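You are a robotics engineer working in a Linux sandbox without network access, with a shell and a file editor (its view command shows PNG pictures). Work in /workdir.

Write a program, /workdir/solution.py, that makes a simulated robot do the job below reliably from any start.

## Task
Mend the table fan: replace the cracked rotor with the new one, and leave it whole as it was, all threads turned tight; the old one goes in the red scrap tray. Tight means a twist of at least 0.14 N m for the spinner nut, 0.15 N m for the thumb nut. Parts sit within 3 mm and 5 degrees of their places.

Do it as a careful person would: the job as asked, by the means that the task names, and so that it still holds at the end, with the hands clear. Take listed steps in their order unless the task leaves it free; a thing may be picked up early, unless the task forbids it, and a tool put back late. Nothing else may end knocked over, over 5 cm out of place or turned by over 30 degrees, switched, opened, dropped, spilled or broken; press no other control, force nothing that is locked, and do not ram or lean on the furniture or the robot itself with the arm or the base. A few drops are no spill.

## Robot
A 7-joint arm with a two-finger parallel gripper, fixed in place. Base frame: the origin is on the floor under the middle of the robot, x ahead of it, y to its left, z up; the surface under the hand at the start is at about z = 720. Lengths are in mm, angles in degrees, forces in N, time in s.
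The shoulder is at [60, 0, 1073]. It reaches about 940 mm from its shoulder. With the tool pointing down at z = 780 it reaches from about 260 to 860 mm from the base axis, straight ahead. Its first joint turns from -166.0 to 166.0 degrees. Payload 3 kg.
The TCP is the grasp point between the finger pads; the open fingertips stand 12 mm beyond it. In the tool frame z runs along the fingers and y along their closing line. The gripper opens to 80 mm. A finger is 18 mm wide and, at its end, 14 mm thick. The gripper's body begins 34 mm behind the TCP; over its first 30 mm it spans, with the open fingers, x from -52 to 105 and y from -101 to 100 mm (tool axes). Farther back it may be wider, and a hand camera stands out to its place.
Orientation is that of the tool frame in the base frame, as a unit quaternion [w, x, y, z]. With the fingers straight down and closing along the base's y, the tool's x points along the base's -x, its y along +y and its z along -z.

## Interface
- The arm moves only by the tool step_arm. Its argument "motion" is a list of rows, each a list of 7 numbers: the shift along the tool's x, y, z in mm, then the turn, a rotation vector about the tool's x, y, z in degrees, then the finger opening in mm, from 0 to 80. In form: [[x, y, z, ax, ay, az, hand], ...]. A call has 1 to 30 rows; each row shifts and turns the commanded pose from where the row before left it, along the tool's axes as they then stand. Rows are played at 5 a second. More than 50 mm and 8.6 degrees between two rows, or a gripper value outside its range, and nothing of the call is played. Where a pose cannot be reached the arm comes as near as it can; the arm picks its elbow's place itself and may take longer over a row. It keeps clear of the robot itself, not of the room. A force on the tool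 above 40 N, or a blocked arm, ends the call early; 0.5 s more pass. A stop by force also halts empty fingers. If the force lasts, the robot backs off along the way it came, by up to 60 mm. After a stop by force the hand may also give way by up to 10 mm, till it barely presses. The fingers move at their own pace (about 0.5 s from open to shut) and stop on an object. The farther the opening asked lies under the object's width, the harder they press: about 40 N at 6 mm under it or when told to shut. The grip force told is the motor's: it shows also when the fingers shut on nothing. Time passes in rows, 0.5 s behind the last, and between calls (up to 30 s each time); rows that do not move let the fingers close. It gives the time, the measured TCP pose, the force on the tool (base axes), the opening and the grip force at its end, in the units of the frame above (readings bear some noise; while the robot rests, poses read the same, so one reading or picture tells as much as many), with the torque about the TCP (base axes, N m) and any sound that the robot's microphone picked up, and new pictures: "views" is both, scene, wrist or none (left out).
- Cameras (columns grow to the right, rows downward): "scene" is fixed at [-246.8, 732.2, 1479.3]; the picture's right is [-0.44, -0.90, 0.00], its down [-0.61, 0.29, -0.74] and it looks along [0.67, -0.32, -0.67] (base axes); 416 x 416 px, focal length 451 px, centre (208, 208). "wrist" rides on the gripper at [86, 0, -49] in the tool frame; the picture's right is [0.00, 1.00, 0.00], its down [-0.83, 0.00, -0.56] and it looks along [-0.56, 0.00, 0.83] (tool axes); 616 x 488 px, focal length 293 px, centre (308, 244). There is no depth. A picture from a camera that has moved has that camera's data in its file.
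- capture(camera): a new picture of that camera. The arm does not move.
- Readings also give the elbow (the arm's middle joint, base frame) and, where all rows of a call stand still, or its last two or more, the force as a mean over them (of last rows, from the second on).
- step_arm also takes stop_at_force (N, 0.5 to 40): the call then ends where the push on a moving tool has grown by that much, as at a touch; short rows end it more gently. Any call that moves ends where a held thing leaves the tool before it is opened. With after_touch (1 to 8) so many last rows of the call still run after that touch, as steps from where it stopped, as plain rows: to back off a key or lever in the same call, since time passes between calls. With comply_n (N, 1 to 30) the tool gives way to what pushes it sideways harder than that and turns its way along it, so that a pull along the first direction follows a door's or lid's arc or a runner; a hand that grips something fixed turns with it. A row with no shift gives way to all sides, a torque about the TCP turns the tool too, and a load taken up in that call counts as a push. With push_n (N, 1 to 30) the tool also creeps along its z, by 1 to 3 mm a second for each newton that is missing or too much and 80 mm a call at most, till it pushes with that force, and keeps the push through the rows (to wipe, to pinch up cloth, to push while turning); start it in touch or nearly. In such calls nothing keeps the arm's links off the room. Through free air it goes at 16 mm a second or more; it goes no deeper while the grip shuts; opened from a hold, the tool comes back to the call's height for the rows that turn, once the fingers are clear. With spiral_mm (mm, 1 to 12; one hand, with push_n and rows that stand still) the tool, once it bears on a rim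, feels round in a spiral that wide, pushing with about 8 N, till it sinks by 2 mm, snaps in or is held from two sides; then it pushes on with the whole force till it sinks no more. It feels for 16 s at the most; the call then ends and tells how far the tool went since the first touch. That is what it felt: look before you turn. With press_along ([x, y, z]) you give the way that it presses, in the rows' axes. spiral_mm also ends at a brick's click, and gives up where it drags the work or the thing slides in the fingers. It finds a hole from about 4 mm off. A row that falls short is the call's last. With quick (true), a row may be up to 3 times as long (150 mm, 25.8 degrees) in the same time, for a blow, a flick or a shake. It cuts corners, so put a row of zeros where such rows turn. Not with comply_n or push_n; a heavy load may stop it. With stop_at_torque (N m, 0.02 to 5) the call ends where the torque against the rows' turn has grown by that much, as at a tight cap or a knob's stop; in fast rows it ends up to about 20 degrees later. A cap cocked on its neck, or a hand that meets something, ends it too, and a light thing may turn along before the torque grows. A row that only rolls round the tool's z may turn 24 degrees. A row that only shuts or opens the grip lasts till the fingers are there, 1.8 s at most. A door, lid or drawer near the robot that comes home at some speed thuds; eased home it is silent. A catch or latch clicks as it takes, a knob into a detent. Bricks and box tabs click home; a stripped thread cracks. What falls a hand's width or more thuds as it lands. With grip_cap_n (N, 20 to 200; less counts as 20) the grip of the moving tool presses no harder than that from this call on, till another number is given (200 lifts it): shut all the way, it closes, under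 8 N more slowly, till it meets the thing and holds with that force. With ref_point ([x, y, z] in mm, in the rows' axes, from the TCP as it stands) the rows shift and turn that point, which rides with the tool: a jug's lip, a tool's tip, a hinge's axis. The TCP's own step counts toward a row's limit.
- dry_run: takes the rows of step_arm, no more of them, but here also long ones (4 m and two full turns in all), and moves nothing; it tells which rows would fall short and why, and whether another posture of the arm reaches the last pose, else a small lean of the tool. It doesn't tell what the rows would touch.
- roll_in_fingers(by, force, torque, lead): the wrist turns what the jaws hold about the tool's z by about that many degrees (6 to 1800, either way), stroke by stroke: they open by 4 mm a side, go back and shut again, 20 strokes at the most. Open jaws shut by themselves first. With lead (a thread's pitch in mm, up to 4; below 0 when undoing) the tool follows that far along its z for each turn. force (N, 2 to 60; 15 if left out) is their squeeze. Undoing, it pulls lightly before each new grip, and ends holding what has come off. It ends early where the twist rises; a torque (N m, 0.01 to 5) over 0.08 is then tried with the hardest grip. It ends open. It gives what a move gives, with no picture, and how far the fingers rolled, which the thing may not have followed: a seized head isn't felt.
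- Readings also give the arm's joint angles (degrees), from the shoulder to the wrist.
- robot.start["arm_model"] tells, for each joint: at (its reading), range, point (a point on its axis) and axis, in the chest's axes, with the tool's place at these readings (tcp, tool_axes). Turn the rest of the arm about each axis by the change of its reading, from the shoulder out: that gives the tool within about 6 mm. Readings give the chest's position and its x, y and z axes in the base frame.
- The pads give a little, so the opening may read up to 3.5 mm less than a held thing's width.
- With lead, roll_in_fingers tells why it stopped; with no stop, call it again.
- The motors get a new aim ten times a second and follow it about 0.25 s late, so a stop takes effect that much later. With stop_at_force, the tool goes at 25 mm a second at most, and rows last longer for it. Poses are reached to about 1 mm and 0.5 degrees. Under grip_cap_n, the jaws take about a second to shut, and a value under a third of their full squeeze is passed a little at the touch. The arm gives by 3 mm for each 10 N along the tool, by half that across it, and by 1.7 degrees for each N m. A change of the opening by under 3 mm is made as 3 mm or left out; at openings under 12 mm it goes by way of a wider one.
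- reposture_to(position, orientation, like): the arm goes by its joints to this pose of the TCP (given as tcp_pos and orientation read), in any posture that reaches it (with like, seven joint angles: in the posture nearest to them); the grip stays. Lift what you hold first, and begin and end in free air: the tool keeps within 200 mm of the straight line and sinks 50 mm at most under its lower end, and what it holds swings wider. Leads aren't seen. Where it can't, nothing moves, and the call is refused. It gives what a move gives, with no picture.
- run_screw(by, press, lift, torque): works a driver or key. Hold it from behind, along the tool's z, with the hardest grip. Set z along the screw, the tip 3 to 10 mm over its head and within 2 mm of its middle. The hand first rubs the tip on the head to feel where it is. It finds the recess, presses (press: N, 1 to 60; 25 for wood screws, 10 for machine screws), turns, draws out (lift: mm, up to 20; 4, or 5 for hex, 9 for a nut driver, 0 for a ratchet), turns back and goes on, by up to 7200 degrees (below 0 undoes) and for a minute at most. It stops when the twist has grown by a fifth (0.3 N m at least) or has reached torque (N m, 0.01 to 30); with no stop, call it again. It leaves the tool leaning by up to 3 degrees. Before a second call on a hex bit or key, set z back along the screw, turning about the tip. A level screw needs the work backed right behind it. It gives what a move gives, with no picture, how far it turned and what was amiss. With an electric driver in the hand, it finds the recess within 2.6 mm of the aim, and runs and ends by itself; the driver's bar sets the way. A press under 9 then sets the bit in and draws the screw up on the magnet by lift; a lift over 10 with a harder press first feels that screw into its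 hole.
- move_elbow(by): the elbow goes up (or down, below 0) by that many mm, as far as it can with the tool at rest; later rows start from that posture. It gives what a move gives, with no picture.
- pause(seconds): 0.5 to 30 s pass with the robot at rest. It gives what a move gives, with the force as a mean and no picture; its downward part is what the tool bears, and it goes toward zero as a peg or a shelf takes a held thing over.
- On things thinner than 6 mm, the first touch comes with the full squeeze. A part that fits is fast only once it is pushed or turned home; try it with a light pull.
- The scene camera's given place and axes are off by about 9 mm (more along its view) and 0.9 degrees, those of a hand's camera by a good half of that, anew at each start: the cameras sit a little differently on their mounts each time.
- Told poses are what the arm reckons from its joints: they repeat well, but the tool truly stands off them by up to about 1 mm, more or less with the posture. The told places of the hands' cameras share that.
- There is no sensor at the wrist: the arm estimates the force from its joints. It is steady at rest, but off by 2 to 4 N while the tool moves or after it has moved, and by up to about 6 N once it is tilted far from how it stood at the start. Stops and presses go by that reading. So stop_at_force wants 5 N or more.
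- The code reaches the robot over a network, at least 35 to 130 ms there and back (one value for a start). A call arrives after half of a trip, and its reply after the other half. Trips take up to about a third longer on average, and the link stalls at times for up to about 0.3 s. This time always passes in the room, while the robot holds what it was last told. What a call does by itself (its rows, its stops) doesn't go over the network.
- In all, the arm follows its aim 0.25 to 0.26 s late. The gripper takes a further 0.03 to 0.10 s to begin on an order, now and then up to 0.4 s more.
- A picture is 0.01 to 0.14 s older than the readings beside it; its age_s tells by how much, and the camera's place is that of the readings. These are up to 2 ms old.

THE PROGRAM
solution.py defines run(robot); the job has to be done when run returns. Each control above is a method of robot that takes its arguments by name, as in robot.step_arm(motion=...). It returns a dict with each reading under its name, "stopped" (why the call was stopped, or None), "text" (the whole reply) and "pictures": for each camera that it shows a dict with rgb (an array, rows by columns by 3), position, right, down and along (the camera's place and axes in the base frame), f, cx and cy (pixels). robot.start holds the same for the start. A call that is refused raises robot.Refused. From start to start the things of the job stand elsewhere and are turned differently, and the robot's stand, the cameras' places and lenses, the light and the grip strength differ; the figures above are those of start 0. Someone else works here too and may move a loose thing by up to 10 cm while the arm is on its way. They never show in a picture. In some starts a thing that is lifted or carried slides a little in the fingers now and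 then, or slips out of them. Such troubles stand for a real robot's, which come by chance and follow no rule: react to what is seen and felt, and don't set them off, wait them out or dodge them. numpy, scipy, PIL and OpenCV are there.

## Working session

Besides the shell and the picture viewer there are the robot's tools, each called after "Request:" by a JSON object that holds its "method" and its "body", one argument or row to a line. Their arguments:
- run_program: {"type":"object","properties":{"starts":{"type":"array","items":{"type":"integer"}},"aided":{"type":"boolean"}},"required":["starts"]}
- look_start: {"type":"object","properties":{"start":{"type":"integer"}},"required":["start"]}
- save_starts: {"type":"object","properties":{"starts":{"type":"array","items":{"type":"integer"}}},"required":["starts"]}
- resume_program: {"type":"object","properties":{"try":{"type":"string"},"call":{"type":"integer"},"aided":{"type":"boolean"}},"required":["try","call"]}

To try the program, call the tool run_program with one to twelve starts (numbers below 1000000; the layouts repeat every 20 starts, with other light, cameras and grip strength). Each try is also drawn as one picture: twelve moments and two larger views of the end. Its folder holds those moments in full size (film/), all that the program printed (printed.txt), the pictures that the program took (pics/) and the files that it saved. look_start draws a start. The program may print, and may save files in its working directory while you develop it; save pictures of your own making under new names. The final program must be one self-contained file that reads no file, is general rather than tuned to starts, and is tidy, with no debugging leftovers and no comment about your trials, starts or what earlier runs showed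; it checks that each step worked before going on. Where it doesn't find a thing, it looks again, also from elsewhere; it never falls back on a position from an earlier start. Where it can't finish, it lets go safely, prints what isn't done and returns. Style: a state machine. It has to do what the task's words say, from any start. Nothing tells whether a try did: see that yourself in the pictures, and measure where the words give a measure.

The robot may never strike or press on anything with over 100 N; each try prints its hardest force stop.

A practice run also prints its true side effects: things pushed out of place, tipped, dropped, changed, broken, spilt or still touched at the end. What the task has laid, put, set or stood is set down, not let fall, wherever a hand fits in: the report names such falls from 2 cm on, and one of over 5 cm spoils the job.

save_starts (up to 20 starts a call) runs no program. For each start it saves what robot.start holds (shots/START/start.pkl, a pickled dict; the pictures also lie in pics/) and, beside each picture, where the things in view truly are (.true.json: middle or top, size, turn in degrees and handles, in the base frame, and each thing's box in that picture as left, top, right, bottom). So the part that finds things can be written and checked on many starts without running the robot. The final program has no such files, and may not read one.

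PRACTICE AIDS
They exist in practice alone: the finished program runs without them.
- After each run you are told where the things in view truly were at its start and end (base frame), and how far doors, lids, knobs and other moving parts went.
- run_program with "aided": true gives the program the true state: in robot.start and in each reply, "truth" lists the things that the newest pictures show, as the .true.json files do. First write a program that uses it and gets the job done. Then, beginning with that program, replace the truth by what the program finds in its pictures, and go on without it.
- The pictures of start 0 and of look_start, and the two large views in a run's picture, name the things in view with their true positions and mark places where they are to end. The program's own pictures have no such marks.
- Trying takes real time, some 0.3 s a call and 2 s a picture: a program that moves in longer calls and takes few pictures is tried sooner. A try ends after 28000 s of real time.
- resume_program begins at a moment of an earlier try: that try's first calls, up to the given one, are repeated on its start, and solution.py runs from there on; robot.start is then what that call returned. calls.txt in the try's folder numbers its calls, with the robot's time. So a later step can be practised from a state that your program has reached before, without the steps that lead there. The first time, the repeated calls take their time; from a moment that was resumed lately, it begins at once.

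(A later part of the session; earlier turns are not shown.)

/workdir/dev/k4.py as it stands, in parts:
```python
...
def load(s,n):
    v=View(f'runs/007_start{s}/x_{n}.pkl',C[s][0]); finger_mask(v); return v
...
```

Request:
{"method": "run_program", "body": {
  "starts": [0,2,3,5,7,8,10,11,12,13,14,16],
  "aided": true
}}

```text
start 0: the program ran to its end; ended at 1092 s after 543 calls; force stops 1, the hardest at 40 N; side effects: none; picture: runs/019_start0/film.png
truly, at the start (base frame, mm): new rotor middle [298.0, 677.0, 739.0], turned -166.0 degrees; front grille middle [493.0, 450.0, 875.0], turned -45.0 degrees; spinner nut middle [484.0, 442.0, 856.0], turned -45.0 degrees; thumb nut middle [565.0, 523.0, 867.0], turned -45.0 degrees; thumb nut middle [374.0, 471.0, 867.0], turned -45.0 degrees; thumb nut middle [514.0, 332.0, 867.0], turned -45.0 degrees; cracked rotor middle [489.0, 443.0, 827.0], turned -45.0 degrees; fan scrap top [699.0, 227.0, 724.0], turned -81.0 degrees; teal table fan middle [493.0, 450.0, 794.0], turned -45.0 degrees
truly, at the end (base frame, mm): new rotor middle [483.0, 438.0, 827.0], turned -167.0 degrees; front grille middle [492.0, 450.0, 875.0], turned -48.0 degrees; spinner nut middle [483.0, 442.0, 856.0], turned 157.0 degrees; thumb nut middle [441.0, 666.0, 728.0], turned -127.0 degrees; thumb nut middle [275.0, 642.0, 728.0], turned -132.0 degrees; thumb nut middle [530.0, 200.0, 728.0], turned -93.0 degrees; cracked rotor middle [697.0, 224.0, 743.0], turned -173.0 degrees; fan scrap top [699.0, 227.0, 724.0], turned -81.0 degrees; teal table fan middle [492.0, 450.0, 794.0], turned -48.0 degrees; leaflet middle [774.0, 590.0, 853.0], turned -46.0 degrees; red scrap tray middle [699.0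, 227.0, 737.0], turned -81.0 degrees
INJECT grille TABLE #185 z954 off fan 291 [([268.0, 602.0, 762.0], 'tilt', 11, 'fan', 269, 'tray', 570)]
Setback: injected.
   found ASKEW [260.8 598.3 740.8  10.0  -5.2  38.3]
INJECT cracked rotor TRAY #282 z952 off fan 68 [([527.0, 402.0, 861.0], 'tilt', 35, 'fan', 59, 'tray', 245)]
Setback: injected.
   found ASKEW [528.0 392.0 844.2 -30.4 -17.3  15.2]
INJECT new rotor FAN #329 z836 off fan 303 [([291.0, 687.0, 747.0], 'tilt', 10, 'fan', 312, 'tray', 614)]
Setback: injected.
   found ASKEW [290.2 687.5 728.5  -9.1   2.3  66.3]
Setback: the new rotor met something on its way down.
Setback: the fan is not seen where it was.
A spinner nut is in its seat, turned tight with 0.38 N m.
INJECT grille FAN #498 z797 off fan 497 [([73.0, 715.0, 740.0], 'tilt', 0, 'fan', 493, 'tray', 793)]
Setback: injected.
   found TABLE [ 63.6 708.2 720.3   0.0   0.0  37.6]

start 2: the program ran to its end; ended at 624 s after 268 calls; force stops 0; side effects: none; picture: runs/019_start2/film.png
truly, at the start (base frame, mm): new rotor middle [247.0, 701.0, 739.0], turned -89.0 degrees; front grille middle [528.0, 485.0, 875.0], turned -45.0 degrees; spinner nut middle [520.0, 477.0, 856.0], turned -45.0 degrees; thumb nut middle [600.0, 558.0, 867.0], turned -45.0 degrees; thumb nut middle [410.0, 507.0, 867.0], turned -45.0 degrees; thumb nut middle [549.0, 367.0, 867.0], turned -45.0 degrees; cracked rotor middle [524.0, 479.0, 827.0], turned -45.0 degrees; fan scrap top [725.0, 246.0, 724.0], turned -53.0 degrees
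truly, at the end (base frame, mm): new rotor middle [247.0, 701.0, 739.0], turned -89.0 degrees; front grille middle [813.0, 24.0, 740.0], turned -43.0 degrees; spinner nut middle [325.0, 590.0, 729.0], turned -32.0 degrees; thumb nut middle [395.0, 680.0, 728.0], turned -128.0 degrees; thumb nut middle [274.0, 545.0, 728.0], turned -84.0 degrees; thumb nut middle [90.0, 735.0, 728.0], turned -96.0 degrees; cracked rotor middle [558.0, 435.0, 861.0], turned -69.0 degrees; fan scrap top [725.0, 246.0, 724.0], turned -53.0 degrees; teal table fan middle [527.0, 483.0, 794.0], turned -43.0 degrees; red scrap tray middle [725.0, 246.0, 737.0], turned -53.0 degrees; leaflet middle [751.0, 685.0, 853.0], turned -46.0 degrees
INJECT cracked rotor TRAY #254 z953 off fan 69 [([558.0, 435.0, 861.0], 'tilt', 36, 'fan', 55, 'tray', 253)]
Setback: injected.
   found ASKEW [559.2 423.7 844.8 -30.9 -17.1  15.3]
Setback: the hand has no room at the cracked rotor.
Setback: the hand has no room at the cracked rotor.
Setback: the hand has no room at the cracked rotor.
GAVE UP

start 3: the program ran to its end; ended at 937 s after 453 calls; force stops 0; side effects: none; picture: runs/019_start3/film.png
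truly, at the start (base frame, mm): new rotor middle [328.0, 637.0, 739.0], turned 143.0 degrees; front grille middle [493.0, 450.0, 875.0], turned -45.0 degrees; spinner nut middle [484.0, 442.0, 856.0], turned -45.0 degrees; thumb nut middle [565.0, 523.0, 867.0], turned -45.0 degrees; thumb nut middle [374.0, 471.0, 867.0], turned -45.0 degrees; thumb nut middle [514.0, 332.0, 867.0], turned -45.0 degrees; cracked rotor middle [489.0, 443.0, 827.0], turned -45.0 degrees; fan scrap top [696.0, 252.0, 724.0], turned -16.0 degrees
truly, at the end (base frame, mm): new rotor middle [484.0, 437.0, 827.0], turned -168.0 degrees; front grille middle [494.0, 449.0, 875.0], turned -44.0 degrees; spinner nut middle [486.0, 441.0, 856.0], turned 144.0 degrees; thumb nut middle [215.0, 530.0, 728.0], turned -135.0 degrees; thumb nut middle [675.0, 70.0, 728.0], turned -144.0 degrees; cracked rotor middle [699.0, 249.0, 743.0], turned -115.0 degrees; teal table fan middle [494.0, 450.0, 794.0], turned -44.0 degrees; red scrap tray middle [696.0, 252.0, 737.0], turned -16.0 degrees; leaflet middle [632.0, 763.0, 853.0], turned -38.0 degrees
INJECT cracked rotor TRAY #255 z927 off fan 0 [([490.0, 443.0, 827.0], 'tilt', 0, 'fan', 5, 'tray', 280)]
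Setback: injected.
   found FAN [485.1 441.3 808.5   0.3   0.0  36.6]
INJECT new rotor FAN #292 z914 off fan 250 [([328.0, 637.0, 739.0], 'tilt', 0, 'fan', 251, 'tray', 532)]
Setback: injected.
   found TABLE [332.1 638.7 720.0   0.0   0.0   8.9]
A spinner nut is in its seat, turned tight with 0.37 N m.
INJECT grille FAN #398 z952 off fan 180 [([383.0, 530.0, 813.0], 'tilt', 59, 'fan', 135, 'tray', 418)]
Setback: injected.
   found ASKEW [388.0 509.1 805.4 -43.3 -39.8  60.1]

start 5: the program ran to its end; ended at 1053 s after 396 calls; force stops 0; side effects: none; picture: runs/019_start5/film.png
truly, at the start (base frame, mm): new rotor middle [227.0, 594.0, 739.0], turned 32.0 degrees; front grille middle [422.0, 450.0, 875.0], turned -45.0 degrees; spinner nut middle [414.0, 442.0, 856.0], turned -45.0 degrees; thumb nut middle [494.0, 523.0, 867.0], turned -45.0 degrees; thumb nut middle [304.0, 471.0, 867.0], turned -45.0 degrees; thumb nut middle [443.0, 332.0, 867.0], turned -45.0 degrees; cracked rotor middle [418.0, 443.0, 827.0], turned -45.0 degrees; fan scrap top [705.0, 272.0, 724.0], turned -22.0 degrees
truly, at the end (base frame, mm): 
INJECT grille TABLE #188 z952 off fan 384 [([91.0, 656.0, 752.0], 'tilt', 6, 'fan', 388, 'tray', 722)]
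Setback: injected.
   found ASKEW [ 84.9 648.1 732.8   2.6  -5.8  46.8]
Setback: the part has slipped out of the fingers.
   found FAN [413.1 439.6 808.7   0.4   0.1  34.1]
INJECT cracked rotor TRAY #297 z955 off fan 235 [([654.0, 285.0, 756.0], 'tilt', 17, 'fan', 286, 'tray', 51)]
Setback: injected.
   found ASKEW [645.2 289.6 740.7   6.3  15.3 -36.1]
INJECT new rotor FAN #348 z953 off fan 147 []
Setback: injected.
Setback: the new rotor is not in sight.
Setback: the new rotor is not in sight.
Setback: the new rotor is not in sight.
GAVE UP

start 7: the program ran to its end; ended at 897 s after 435 calls; force stops 0; side effects: none; picture: runs/019_start7/film.png
truly, at the start (base frame, mm): new rotor middle [56.0, 686.0, 739.0], turned -171.0 degrees; front grille middle [316.0, 415.0, 875.0], turned -45.0 degrees; spinner nut middle [308.0, 407.0, 856.0], turned -45.0 degrees; thumb nut middle [388.0, 487.0, 867.0], turned -45.0 degrees; thumb nut middle [197.0, 436.0, 867.0], turned -45.0 degrees; thumb nut middle [337.0, 296.0, 867.0], turned -45.0 degrees; cracked rotor middle [312.0, 408.0, 827.0], turned -45.0 degrees; fan scrap top [494.0, 199.0, 724.0], turned -28.0 degrees; teal table fan middle [316.0, 415.0, 794.0], turned -45.0 degrees; red scrap tray middle [494.0, 199.0, 737.0], turned -28.0 degrees; leaflet middle [554.0, 614.0, 853.0], turned -45.0 degrees
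truly, at the end (base frame, mm): new rotor middle [308.0, 402.0, 827.0], turned -138.0 degrees; front grille middle [314.0, 415.0, 875.0], turned -45.0 degrees; spinner nut middle [307.0, 406.0, 856.0], turned 179.0 degrees; thumb nut middle [209.0, 645.0, 728.0], turned -112.0 degrees; thumb nut middle [555.0, -20.0, 728.0], turned -126.0 degrees; cracked rotor middle [498.0, 196.0, 743.0], turned -125.0 degrees; fan scrap top [494.0, 201.0, 724.0], turned -28.0 degrees; teal table fan middle [315.0, 415.0, 794.0], turned -45.0 degrees; leaflet middle [554.0, 614.0, 853.0], turned -45.0 degrees; red scrap tray middle [494.0, 201.0, 737.0], turned -28.0 degrees
INJECT cracked rotor TRAY #254 z953 off fan 251 [([487.0, 215.0, 743.0], 'tilt', 0, 'fan', 262, 'tray', 17)]
Setback: injected.
   found TABLE [483.1 218.2 724.4   0.0   0.0 -23.1]
INJECT new rotor FAN #300 z952 off fan 84 [([256.0, 460.0, 872.0], 'tilt', 5, 'fan', 74, 'tray', 353)]
Setback: injected.
   found ASKEW [253.3 464.8 854.6   4.0   3.2  97.5]
A spinner nut is in its seat, turned tight with 0.33 N m.
INJECT grille FAN #432 z952 off fan 2 [([314.0, 415.0, 875.0], 'tilt', 0, 'fan', 12, 'tray', 281)]
Setback: injected.
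   found FAN [306.4 406.4 855.1   0.0  -0.0  45.3]

start 8: the program ran to its end; ended at 931 s after 464 calls; force stops 0; side effects: none; picture: runs/019_start8/film.png
truly, at the start (base frame, mm): new rotor middle [245.0, 678.0, 739.0], turned -51.0 degrees; front grille middle [457.0, 485.0, 875.0], turned -45.0 degrees; spinner nut middle [449.0, 477.0, 856.0], turned -45.0 degrees; thumb nut middle [530.0, 558.0, 867.0], turned -45.0 degrees; thumb nut middle [339.0, 507.0, 867.0], turned -45.0 degrees; thumb nut middle [479.0, 367.0, 867.0], turned -45.0 degrees; cracked rotor middle [453.0, 479.0, 827.0], turned -45.0 degrees; fan scrap top [621.0, 274.0, 724.0], turned -52.0 degrees; red scrap tray middle [621.0, 274.0, 737.0], turned -52.0 degrees
truly, at the end (base frame, mm): new rotor middle [449.0, 480.0, 827.0], turned -1.0 degrees; front grille middle [454.0, 484.0, 875.0], turned -45.0 degrees; spinner nut middle [447.0, 476.0, 856.0], turned 170.0 degrees; thumb nut middle [84.0, 660.0, 728.0], turned -86.0 degrees; thumb nut middle [209.0, 524.0, 728.0], turned 88.0 degrees; thumb nut middle [798.0, 196.0, 728.0], turned -104.0 degrees; cracked rotor middle [619.0, 268.0, 743.0], turned -160.0 degrees; fan scrap top [621.0, 274.0, 724.0], turned -52.0 degrees; teal table fan middle [455.0, 484.0, 794.0], turned -45.0 degrees; leaflet middle [635.0, 669.0, 853.0], turned -46.0 degrees; red scrap tray middle [621.0, 274.0, 737.0], turned -52.0 degrees
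INJECT cracked rotor TRAY #252 z953 off fan 89 [([494.0, 432.0, 859.0], 'tilt', 32, 'fan', 63, 'tray', 203)]
Setback: injected.
   found ASKEW [493.4 421.5 842.0 -29.4 -11.8   5.5]
INJECT new rotor FAN #306 z920 off fan 0 [([449.0, 480.0, 827.0], 'tilt', 0, 'fan', 6, 'tray', 269)]
Setback: injected.
   found FAN [447.2 474.7 808.8   0.3   0.0  81.9]
A spinner nut is in its seat, turned tight with 0.28 N m.
INJECT grille FAN #421 z953 off fan 518 [([735.0, 49.0, 740.0], 'tilt', 0, 'fan', 514, 'tray', 251)]
Setback: injected.
   found TABLE [726.3  39.6 720.5   0.0   0.0  45.2]

start 10: the program ran to its end; ended at 690 s after 325 calls; force stops 0; side effects: none; picture: runs/019_start10/film.png
truly, at the start (base frame, mm): new rotor middle [142.0, 575.0, 739.0], turned 137.0 degrees; front grille middle [386.0, 415.0, 875.0], turned -45.0 degrees; spinner nut middle [378.0, 407.0, 856.0], turned -45.0 degrees; thumb nut middle [459.0, 487.0, 867.0], turned -45.0 degrees; thumb nut middle [268.0, 436.0, 867.0], turned -45.0 degrees; thumb nut middle [408.0, 296.0, 867.0], turned -45.0 degrees; cracked rotor middle [383.0, 408.0, 827.0], turned -45.0 degrees; fan scrap top [658.0, 204.0, 724.0], turned -47.0 degrees; teal table fan middle [387.0, 415.0, 794.0], turned -45.0 degrees
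truly, at the end (base frame, mm): new rotor middle [345.0, 404.0, 844.0], turned 179.0 degrees; front grille middle [-11.0, 680.0, 740.0], turned -44.0 degrees; spinner nut middle [526.0, 80.0, 729.0], turned 140.0 degrees; thumb nut middle [201.0, 726.0, 728.0], turned -112.0 degrees; thumb nut middle [286.0, 651.0, 728.0], turned 121.0 degrees; thumb nut middle [466.0, 141.0, 728.0], turned -95.0 degrees; cracked rotor middle [661.0, 201.0, 743.0], turned -125.0 degrees; fan scrap top [658.0, 204.0, 724.0], turned -47.0 degrees; teal table fan middle [385.0, 415.0, 794.0], turned -44.0 degrees; leaflet middle [558.0, 714.0, 853.0], turned -46.0 degrees
INJECT grille TABLE #187 z952 off fan 476 [([-11.0, 680.0, 740.0], 'tilt', 0, 'fan', 474, 'tray', 820)]
Setback: injected.
   found TABLE [-19.9 671.1 720.2   0.0   0.0  46.0]
INJECT cracked rotor TRAY #261 z951 off fan 35 [([410.0, 385.0, 873.0], 'tilt', 1, 'fan', 39, 'tray', 306)]
Setback: injected.
   found ASKEW [404.8 384.6 854.0   0.6   0.5  29.5]
INJECT new rotor FAN #311 z954 off fan 41 [([345.0, 404.0, 844.0], 'tilt', 28, 'fan', 32, 'tray', 371)]
Setback: injected.
   found ASKEW [340.7 413.6 828.3  20.0  19.2  41.9]
Setback: the hand has no room at the new rotor.
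Setback: the hand has no room at the new rotor.
Setback: the hand has no room at the new rotor.
GAVE UP

start 11: the program ran to its end; ended at 680 s after 320 calls; force stops 0; side effects: fan rotor old was dropped, not set down; picture: runs/019_start11/film.png
truly, at the start (base frame, mm): new rotor middle [121.0, 519.0, 739.0], turned 172.0 degrees; front grille middle [351.0, 379.0, 875.0], turned -45.0 degrees; spinner nut middle [343.0, 371.0, 856.0], turned -45.0 degrees; thumb nut middle [424.0, 452.0, 867.0], turned -45.0 degrees; thumb nut middle [233.0, 401.0, 867.0], turned -45.0 degrees; thumb nut middle [372.0, 261.0, 867.0], turned -45.0 degrees; cracked rotor middle [347.0, 373.0, 827.0], turned -45.0 degrees; fan scrap top [620.0, 232.0, 724.0], turned -53.0 degrees; teal table fan middle [351.0, 380.0, 794.0], turned -45.0 degrees
truly, at the end (base frame, mm): new rotor middle [88.0, 559.0, 739.0], turned 172.0 degrees; front grille middle [-73.0, 650.0, 740.0], turned -30.0 degrees; spinner nut middle [536.0, 5.0, 729.0], turned 108.0 degrees; thumb nut middle [506.0, 80.0, 728.0], turned -145.0 degrees; thumb nut middle [110.0, 681.0, 728.0], turned -148.0 degrees; thumb nut middle [425.0, 106.0, 728.0], turned 129.0 degrees; cracked rotor middle [491.0, 321.0, 763.0], turned -83.0 degrees; fan scrap top [620.0, 232.0, 724.0], turned -53.0 degrees; teal table fan middle [347.0, 381.0, 794.0], turned -43.0 degrees; red scrap tray middle [620.0, 232.0, 737.0], turned -53.0 degrees; leaflet middle [494.0, 636.0, 853.0], turned -38.0 degrees
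INJECT grille TABLE #187 z953 off fan 42 [([272.0, 414.0, 867.0], 'tilt', 13, 'fan', 80, 'tray', 392)]
Setback: injected.
   found ASKEW [269.7 401.8 847.9  -5.0 -12.0  60.8]
Setback: the grille is caught on something.
   found ASKEW [268.9 401.1 848.6  -4.8 -11.7  60.7]
INJECT cracked rotor TRAY #306 z954 off fan 188 [([491.0, 321.0, 763.0], 'tilt', 14, 'fan', 161, 'tray', 156)]
Setback: injected.
   found ASKEW [489.1 318.0 744.6 -11.2  -8.6   0.7]
Setback: the hand has no room at the cracked rotor.
Setback: the hand has no room at the cracked rotor.
Setback: the hand has no room at the cracked rotor.
GAVE UP

start 12: the program ran to its end; ended at 895 s after 437 calls; force stops 0; side effects: none; picture: runs/019_start12/film.png
truly, at the start (base frame, mm): new rotor middle [212.0, 678.0, 739.0], turned -39.0 degrees; front grille middle [422.0, 521.0, 875.0], turned -45.0 degrees; spinner nut middle [414.0, 513.0, 856.0], turned -45.0 degrees; thumb nut middle [494.0, 593.0, 867.0], turned -45.0 degrees; thumb nut middle [304.0, 542.0, 867.0], turned -45.0 degrees; thumb nut middle [443.0, 403.0, 867.0], turned -45.0 degrees; cracked rotor middle [418.0, 514.0, 827.0], turned -45.0 degrees; fan scrap top [654.0, 349.0, 724.0], turned -27.0 degrees
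truly, at the end (base frame, mm): new rotor middle [412.0, 516.0, 827.0], turned 16.0 degrees; front grille middle [419.0, 521.0, 875.0], turned -43.0 degrees; spinner nut middle [411.0, 512.0, 856.0], turned 162.0 degrees; thumb nut middle [485.0, 245.0, 728.0], turned -109.0 degrees; thumb nut middle [49.0, 696.0, 728.0], turned -139.0 degrees; thumb nut middle [545.0, 200.0, 728.0], turned -120.0 degrees; cracked rotor middle [656.0, 344.0, 743.0], turned -126.0 degrees; fan scrap top [654.0, 349.0, 724.0], turned -27.0 degrees; teal table fan middle [419.0, 521.0, 794.0], turned -43.0 degrees; leaflet middle [582.0, 790.0, 853.0], turned -45.0 degrees; red scrap tray middle [654.0, 349.0, 737.0], turned -27.0 degrees
INJECT cracked rotor TRAY #259 z952 off fan 65 [([470.0, 476.0, 872.0], 'tilt', 0, 'fan', 68, 'tray', 224)]
Setback: injected.
   found ASKEW [465.6 475.2 853.1  -0.0  -0.3  21.3]
INJECT new rotor FAN #310 z915 off fan 2 [([413.0, 516.0, 827.0], 'tilt', 0, 'fan', 5, 'tray', 294)]
Setback: injected.
   found FAN [411.9 511.3 808.4   0.3   0.1  98.4]
A spinner nut is in its seat, turned tight with 0.41 N m.
INJECT grille FAN #393 z912 off fan 530 [([703.0, 73.0, 740.0], 'tilt', 0, 'fan', 527, 'tray', 279)]
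Setback: injected.
   found TABLE [695.2  64.9 720.1   0.0   0.0  46.5]

start 13: the program ran to its end; ended at 1047 s after 529 calls; force stops 0; side effects: none; picture: runs/019_start13/film.png
truly, at the start (base frame, mm): new rotor middle [200.0, 596.0, 739.0], turned -51.0 degrees; front grille middle [422.0, 379.0, 875.0], turned -45.0 degrees; spinner nut middle [414.0, 371.0, 856.0], turned -45.0 degrees; thumb nut middle [494.0, 452.0, 867.0], turned -45.0 degrees; thumb nut middle [304.0, 401.0, 867.0], turned -45.0 degrees; thumb nut middle [443.0, 261.0, 867.0], turned -45.0 degrees; cracked rotor middle [418.0, 373.0, 827.0], turned -45.0 degrees; fan scrap top [576.0, 157.0, 724.0], turned -45.0 degrees; teal table fan middle [422.0, 380.0, 794.0], turned -45.0 degrees; red scrap tray middle [576.0, 157.0, 737.0], turned -45.0 degrees
truly, at the end (base frame, mm): new rotor middle [409.0, 371.0, 827.0], turned 119.0 degrees; front grille middle [402.0, 374.0, 875.0], turned 76.0 degrees; spinner nut middle [413.0, 371.0, 856.0], turned 150.0 degrees; thumb nut middle [357.0, 620.0, 728.0], turned 150.0 degrees; thumb nut middle [175.0, 527.0, 731.0], turned 16.0 degrees; cracked rotor middle [575.0, 152.0, 743.0], turned -148.0 degrees; fan scrap top [576.0, 157.0, 724.0], turned -45.0 degrees; teal table fan middle [421.0, 380.0, 794.0], turned -44.0 degrees; red scrap tray middle [576.0, 157.0, 737.0], turned -45.0 degrees; leaflet middle [660.0, 633.0, 853.0], turned -50.0 degrees
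INJECT cracked rotor TRAY #252 z851 off fan 268 [([577.0, 153.0, 743.0], 'tilt', 0, 'fan', 273, 'tray', 5)]
Setback: injected.
   found TABLE [572.2 156.2 723.9   0.0   0.0 -37.4]
INJECT new rotor FAN #300 z953 off fan 44 [([396.0, 394.0, 854.0], 'tilt', 30, 'fan', 28, 'tray', 297)]
Setback: injected.
   found ASKEW [385.1 397.6 838.1  22.5  19.9  62.8]
A spinner nut is in its seat, turned tight with 0.30 N m.
INJECT grille FAN #441 z952 off fan 262 [([202.0, 499.0, 742.0], 'tilt', 1, 'fan', 246, 'tray', 506)]
Setback: injected.
   found ASKEW [193.8 489.1 722.3   0.1   1.1  49.9]
Setback: the grille is not seen where it was.
   found TABLE [197.4 593.8 719.9   0.0   0.0  48.0]

start 14: the program ran to its end; ended at 649 s after 286 calls; force stops 0; side effects: none; picture: runs/019_start14/film.png
truly, at the start (base frame, mm): new rotor middle [106.0, 613.0, 739.0], turned 74.0 degrees; front grille middle [386.0, 415.0, 875.0], turned -45.0 degrees; spinner nut middle [378.0, 407.0, 856.0], turned -45.0 degrees; thumb nut middle [459.0, 487.0, 867.0], turned -45.0 degrees; thumb nut middle [268.0, 436.0, 867.0], turned -45.0 degrees; thumb nut middle [408.0, 296.0, 867.0], turned -45.0 degrees; cracked rotor middle [383.0, 408.0, 827.0], turned -45.0 degrees; fan scrap top [582.0, 165.0, 724.0], turned -34.0 degrees; red scrap tray middle [582.0, 165.0, 737.0], turned -34.0 degrees; teal table fan middle [387.0, 415.0, 794.0], turned -45.0 degrees
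truly, at the end (base frame, mm): new rotor middle [320.0, 440.0, 863.0], turned 109.0 degrees; front grille middle [704.0, 403.0, 740.0], turned -44.0 degrees; spinner nut middle [221.0, 721.0, 729.0], turned -174.0 degrees; thumb nut middle [265.0, 650.0, 728.0], turned -111.0 degrees; thumb nut middle [140.0, 455.0, 728.0], turned 130.0 degrees; thumb nut middle [685.0, -5.0, 728.0], turned -98.0 degrees; cracked rotor middle [583.0, 161.0, 743.0], turned -125.0 degrees; teal table fan middle [383.0, 413.0, 794.0], turned -44.0 degrees; leaflet middle [519.0, 715.0, 853.0], turned -59.0 degrees
INJECT new rotor FAN #272 z953 off fan 84 [([320.0, 440.0, 863.0], 'tilt', 38, 'fan', 66, 'tray', 379)]
Setback: injected.
   found ASKEW [317.1 448.6 846.4  30.1  21.9  51.0]
Setback: the hand has no room at the new rotor.
Setback: the hand has no room at the new rotor.
Setback: the hand has no room at the new rotor.
GAVE UP

start 16: the program ran to its end; ended at 651 s after 301 calls; force stops 0; side effects: fan rotor old was dropped, not set down; picture: runs/019_start16/film.png
truly, at the start (base frame, mm): new rotor middle [338.0, 604.0, 739.0], turned 31.0 degrees; front grille middle [563.0, 450.0, 875.0], turned -45.0 degrees; spinner nut middle [555.0, 442.0, 856.0], turned -45.0 degrees; thumb nut middle [636.0, 523.0, 867.0], turned -45.0 degrees; thumb nut middle [445.0, 471.0, 867.0], turned -45.0 degrees; thumb nut middle [585.0, 332.0, 867.0], turned -45.0 degrees; cracked rotor middle [559.0, 443.0, 827.0], turned -45.0 degrees; fan scrap top [828.0, 319.0, 724.0], turned -38.0 degrees; teal table fan middle [564.0, 450.0, 794.0], turned -45.0 degrees
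truly, at the end (base frame, mm): new rotor middle [336.0, 605.0, 739.0], turned 30.0 degrees; front grille middle [143.0, 723.0, 740.0], turned -44.0 degrees; spinner nut middle [714.0, 95.0, 729.0], turned 107.0 degrees; thumb nut middle [785.0, 120.0, 728.0], turned -130.0 degrees; thumb nut middle [640.0, 176.0, 728.0], turned -115.0 degrees; thumb nut middle [720.0, 170.0, 728.0], turned -101.0 degrees; cracked rotor middle [727.0, 439.0, 755.0], turned -42.0 degrees; fan scrap top [833.0, 316.0, 724.0], turned -38.0 degrees; teal table fan middle [562.0, 450.0, 794.0], turned -45.0 degrees; red scrap tray middle [833.0, 316.0, 737.0], turned -38.0 degrees; leaflet middle [694.0, 717.0, 853.0], turned -47.0 degrees
INJECT grille TABLE #187 z952 off fan 251 [([342.0, 569.0, 758.0], 'tilt', 9, 'fan', 247, 'tray', 547)]
Setback: injected.
   found ASKEW [334.7 563.9 736.7   8.6  -3.1  46.0]
INJECT cracked rotor TRAY #287 z953 off fan 162 [([727.0, 439.0, 755.0], 'tilt', 18, 'fan', 173, 'tray', 158)]
Setback: injected.
   found ASKEW [726.3 432.5 737.4 -14.4 -10.5 -31.8]
Setback: the hand has no room at the cracked rotor.
Setback: the hand has no room at the cracked rotor.
Setback: the hand has no room at the cracked rotor.
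GAVE UP
```

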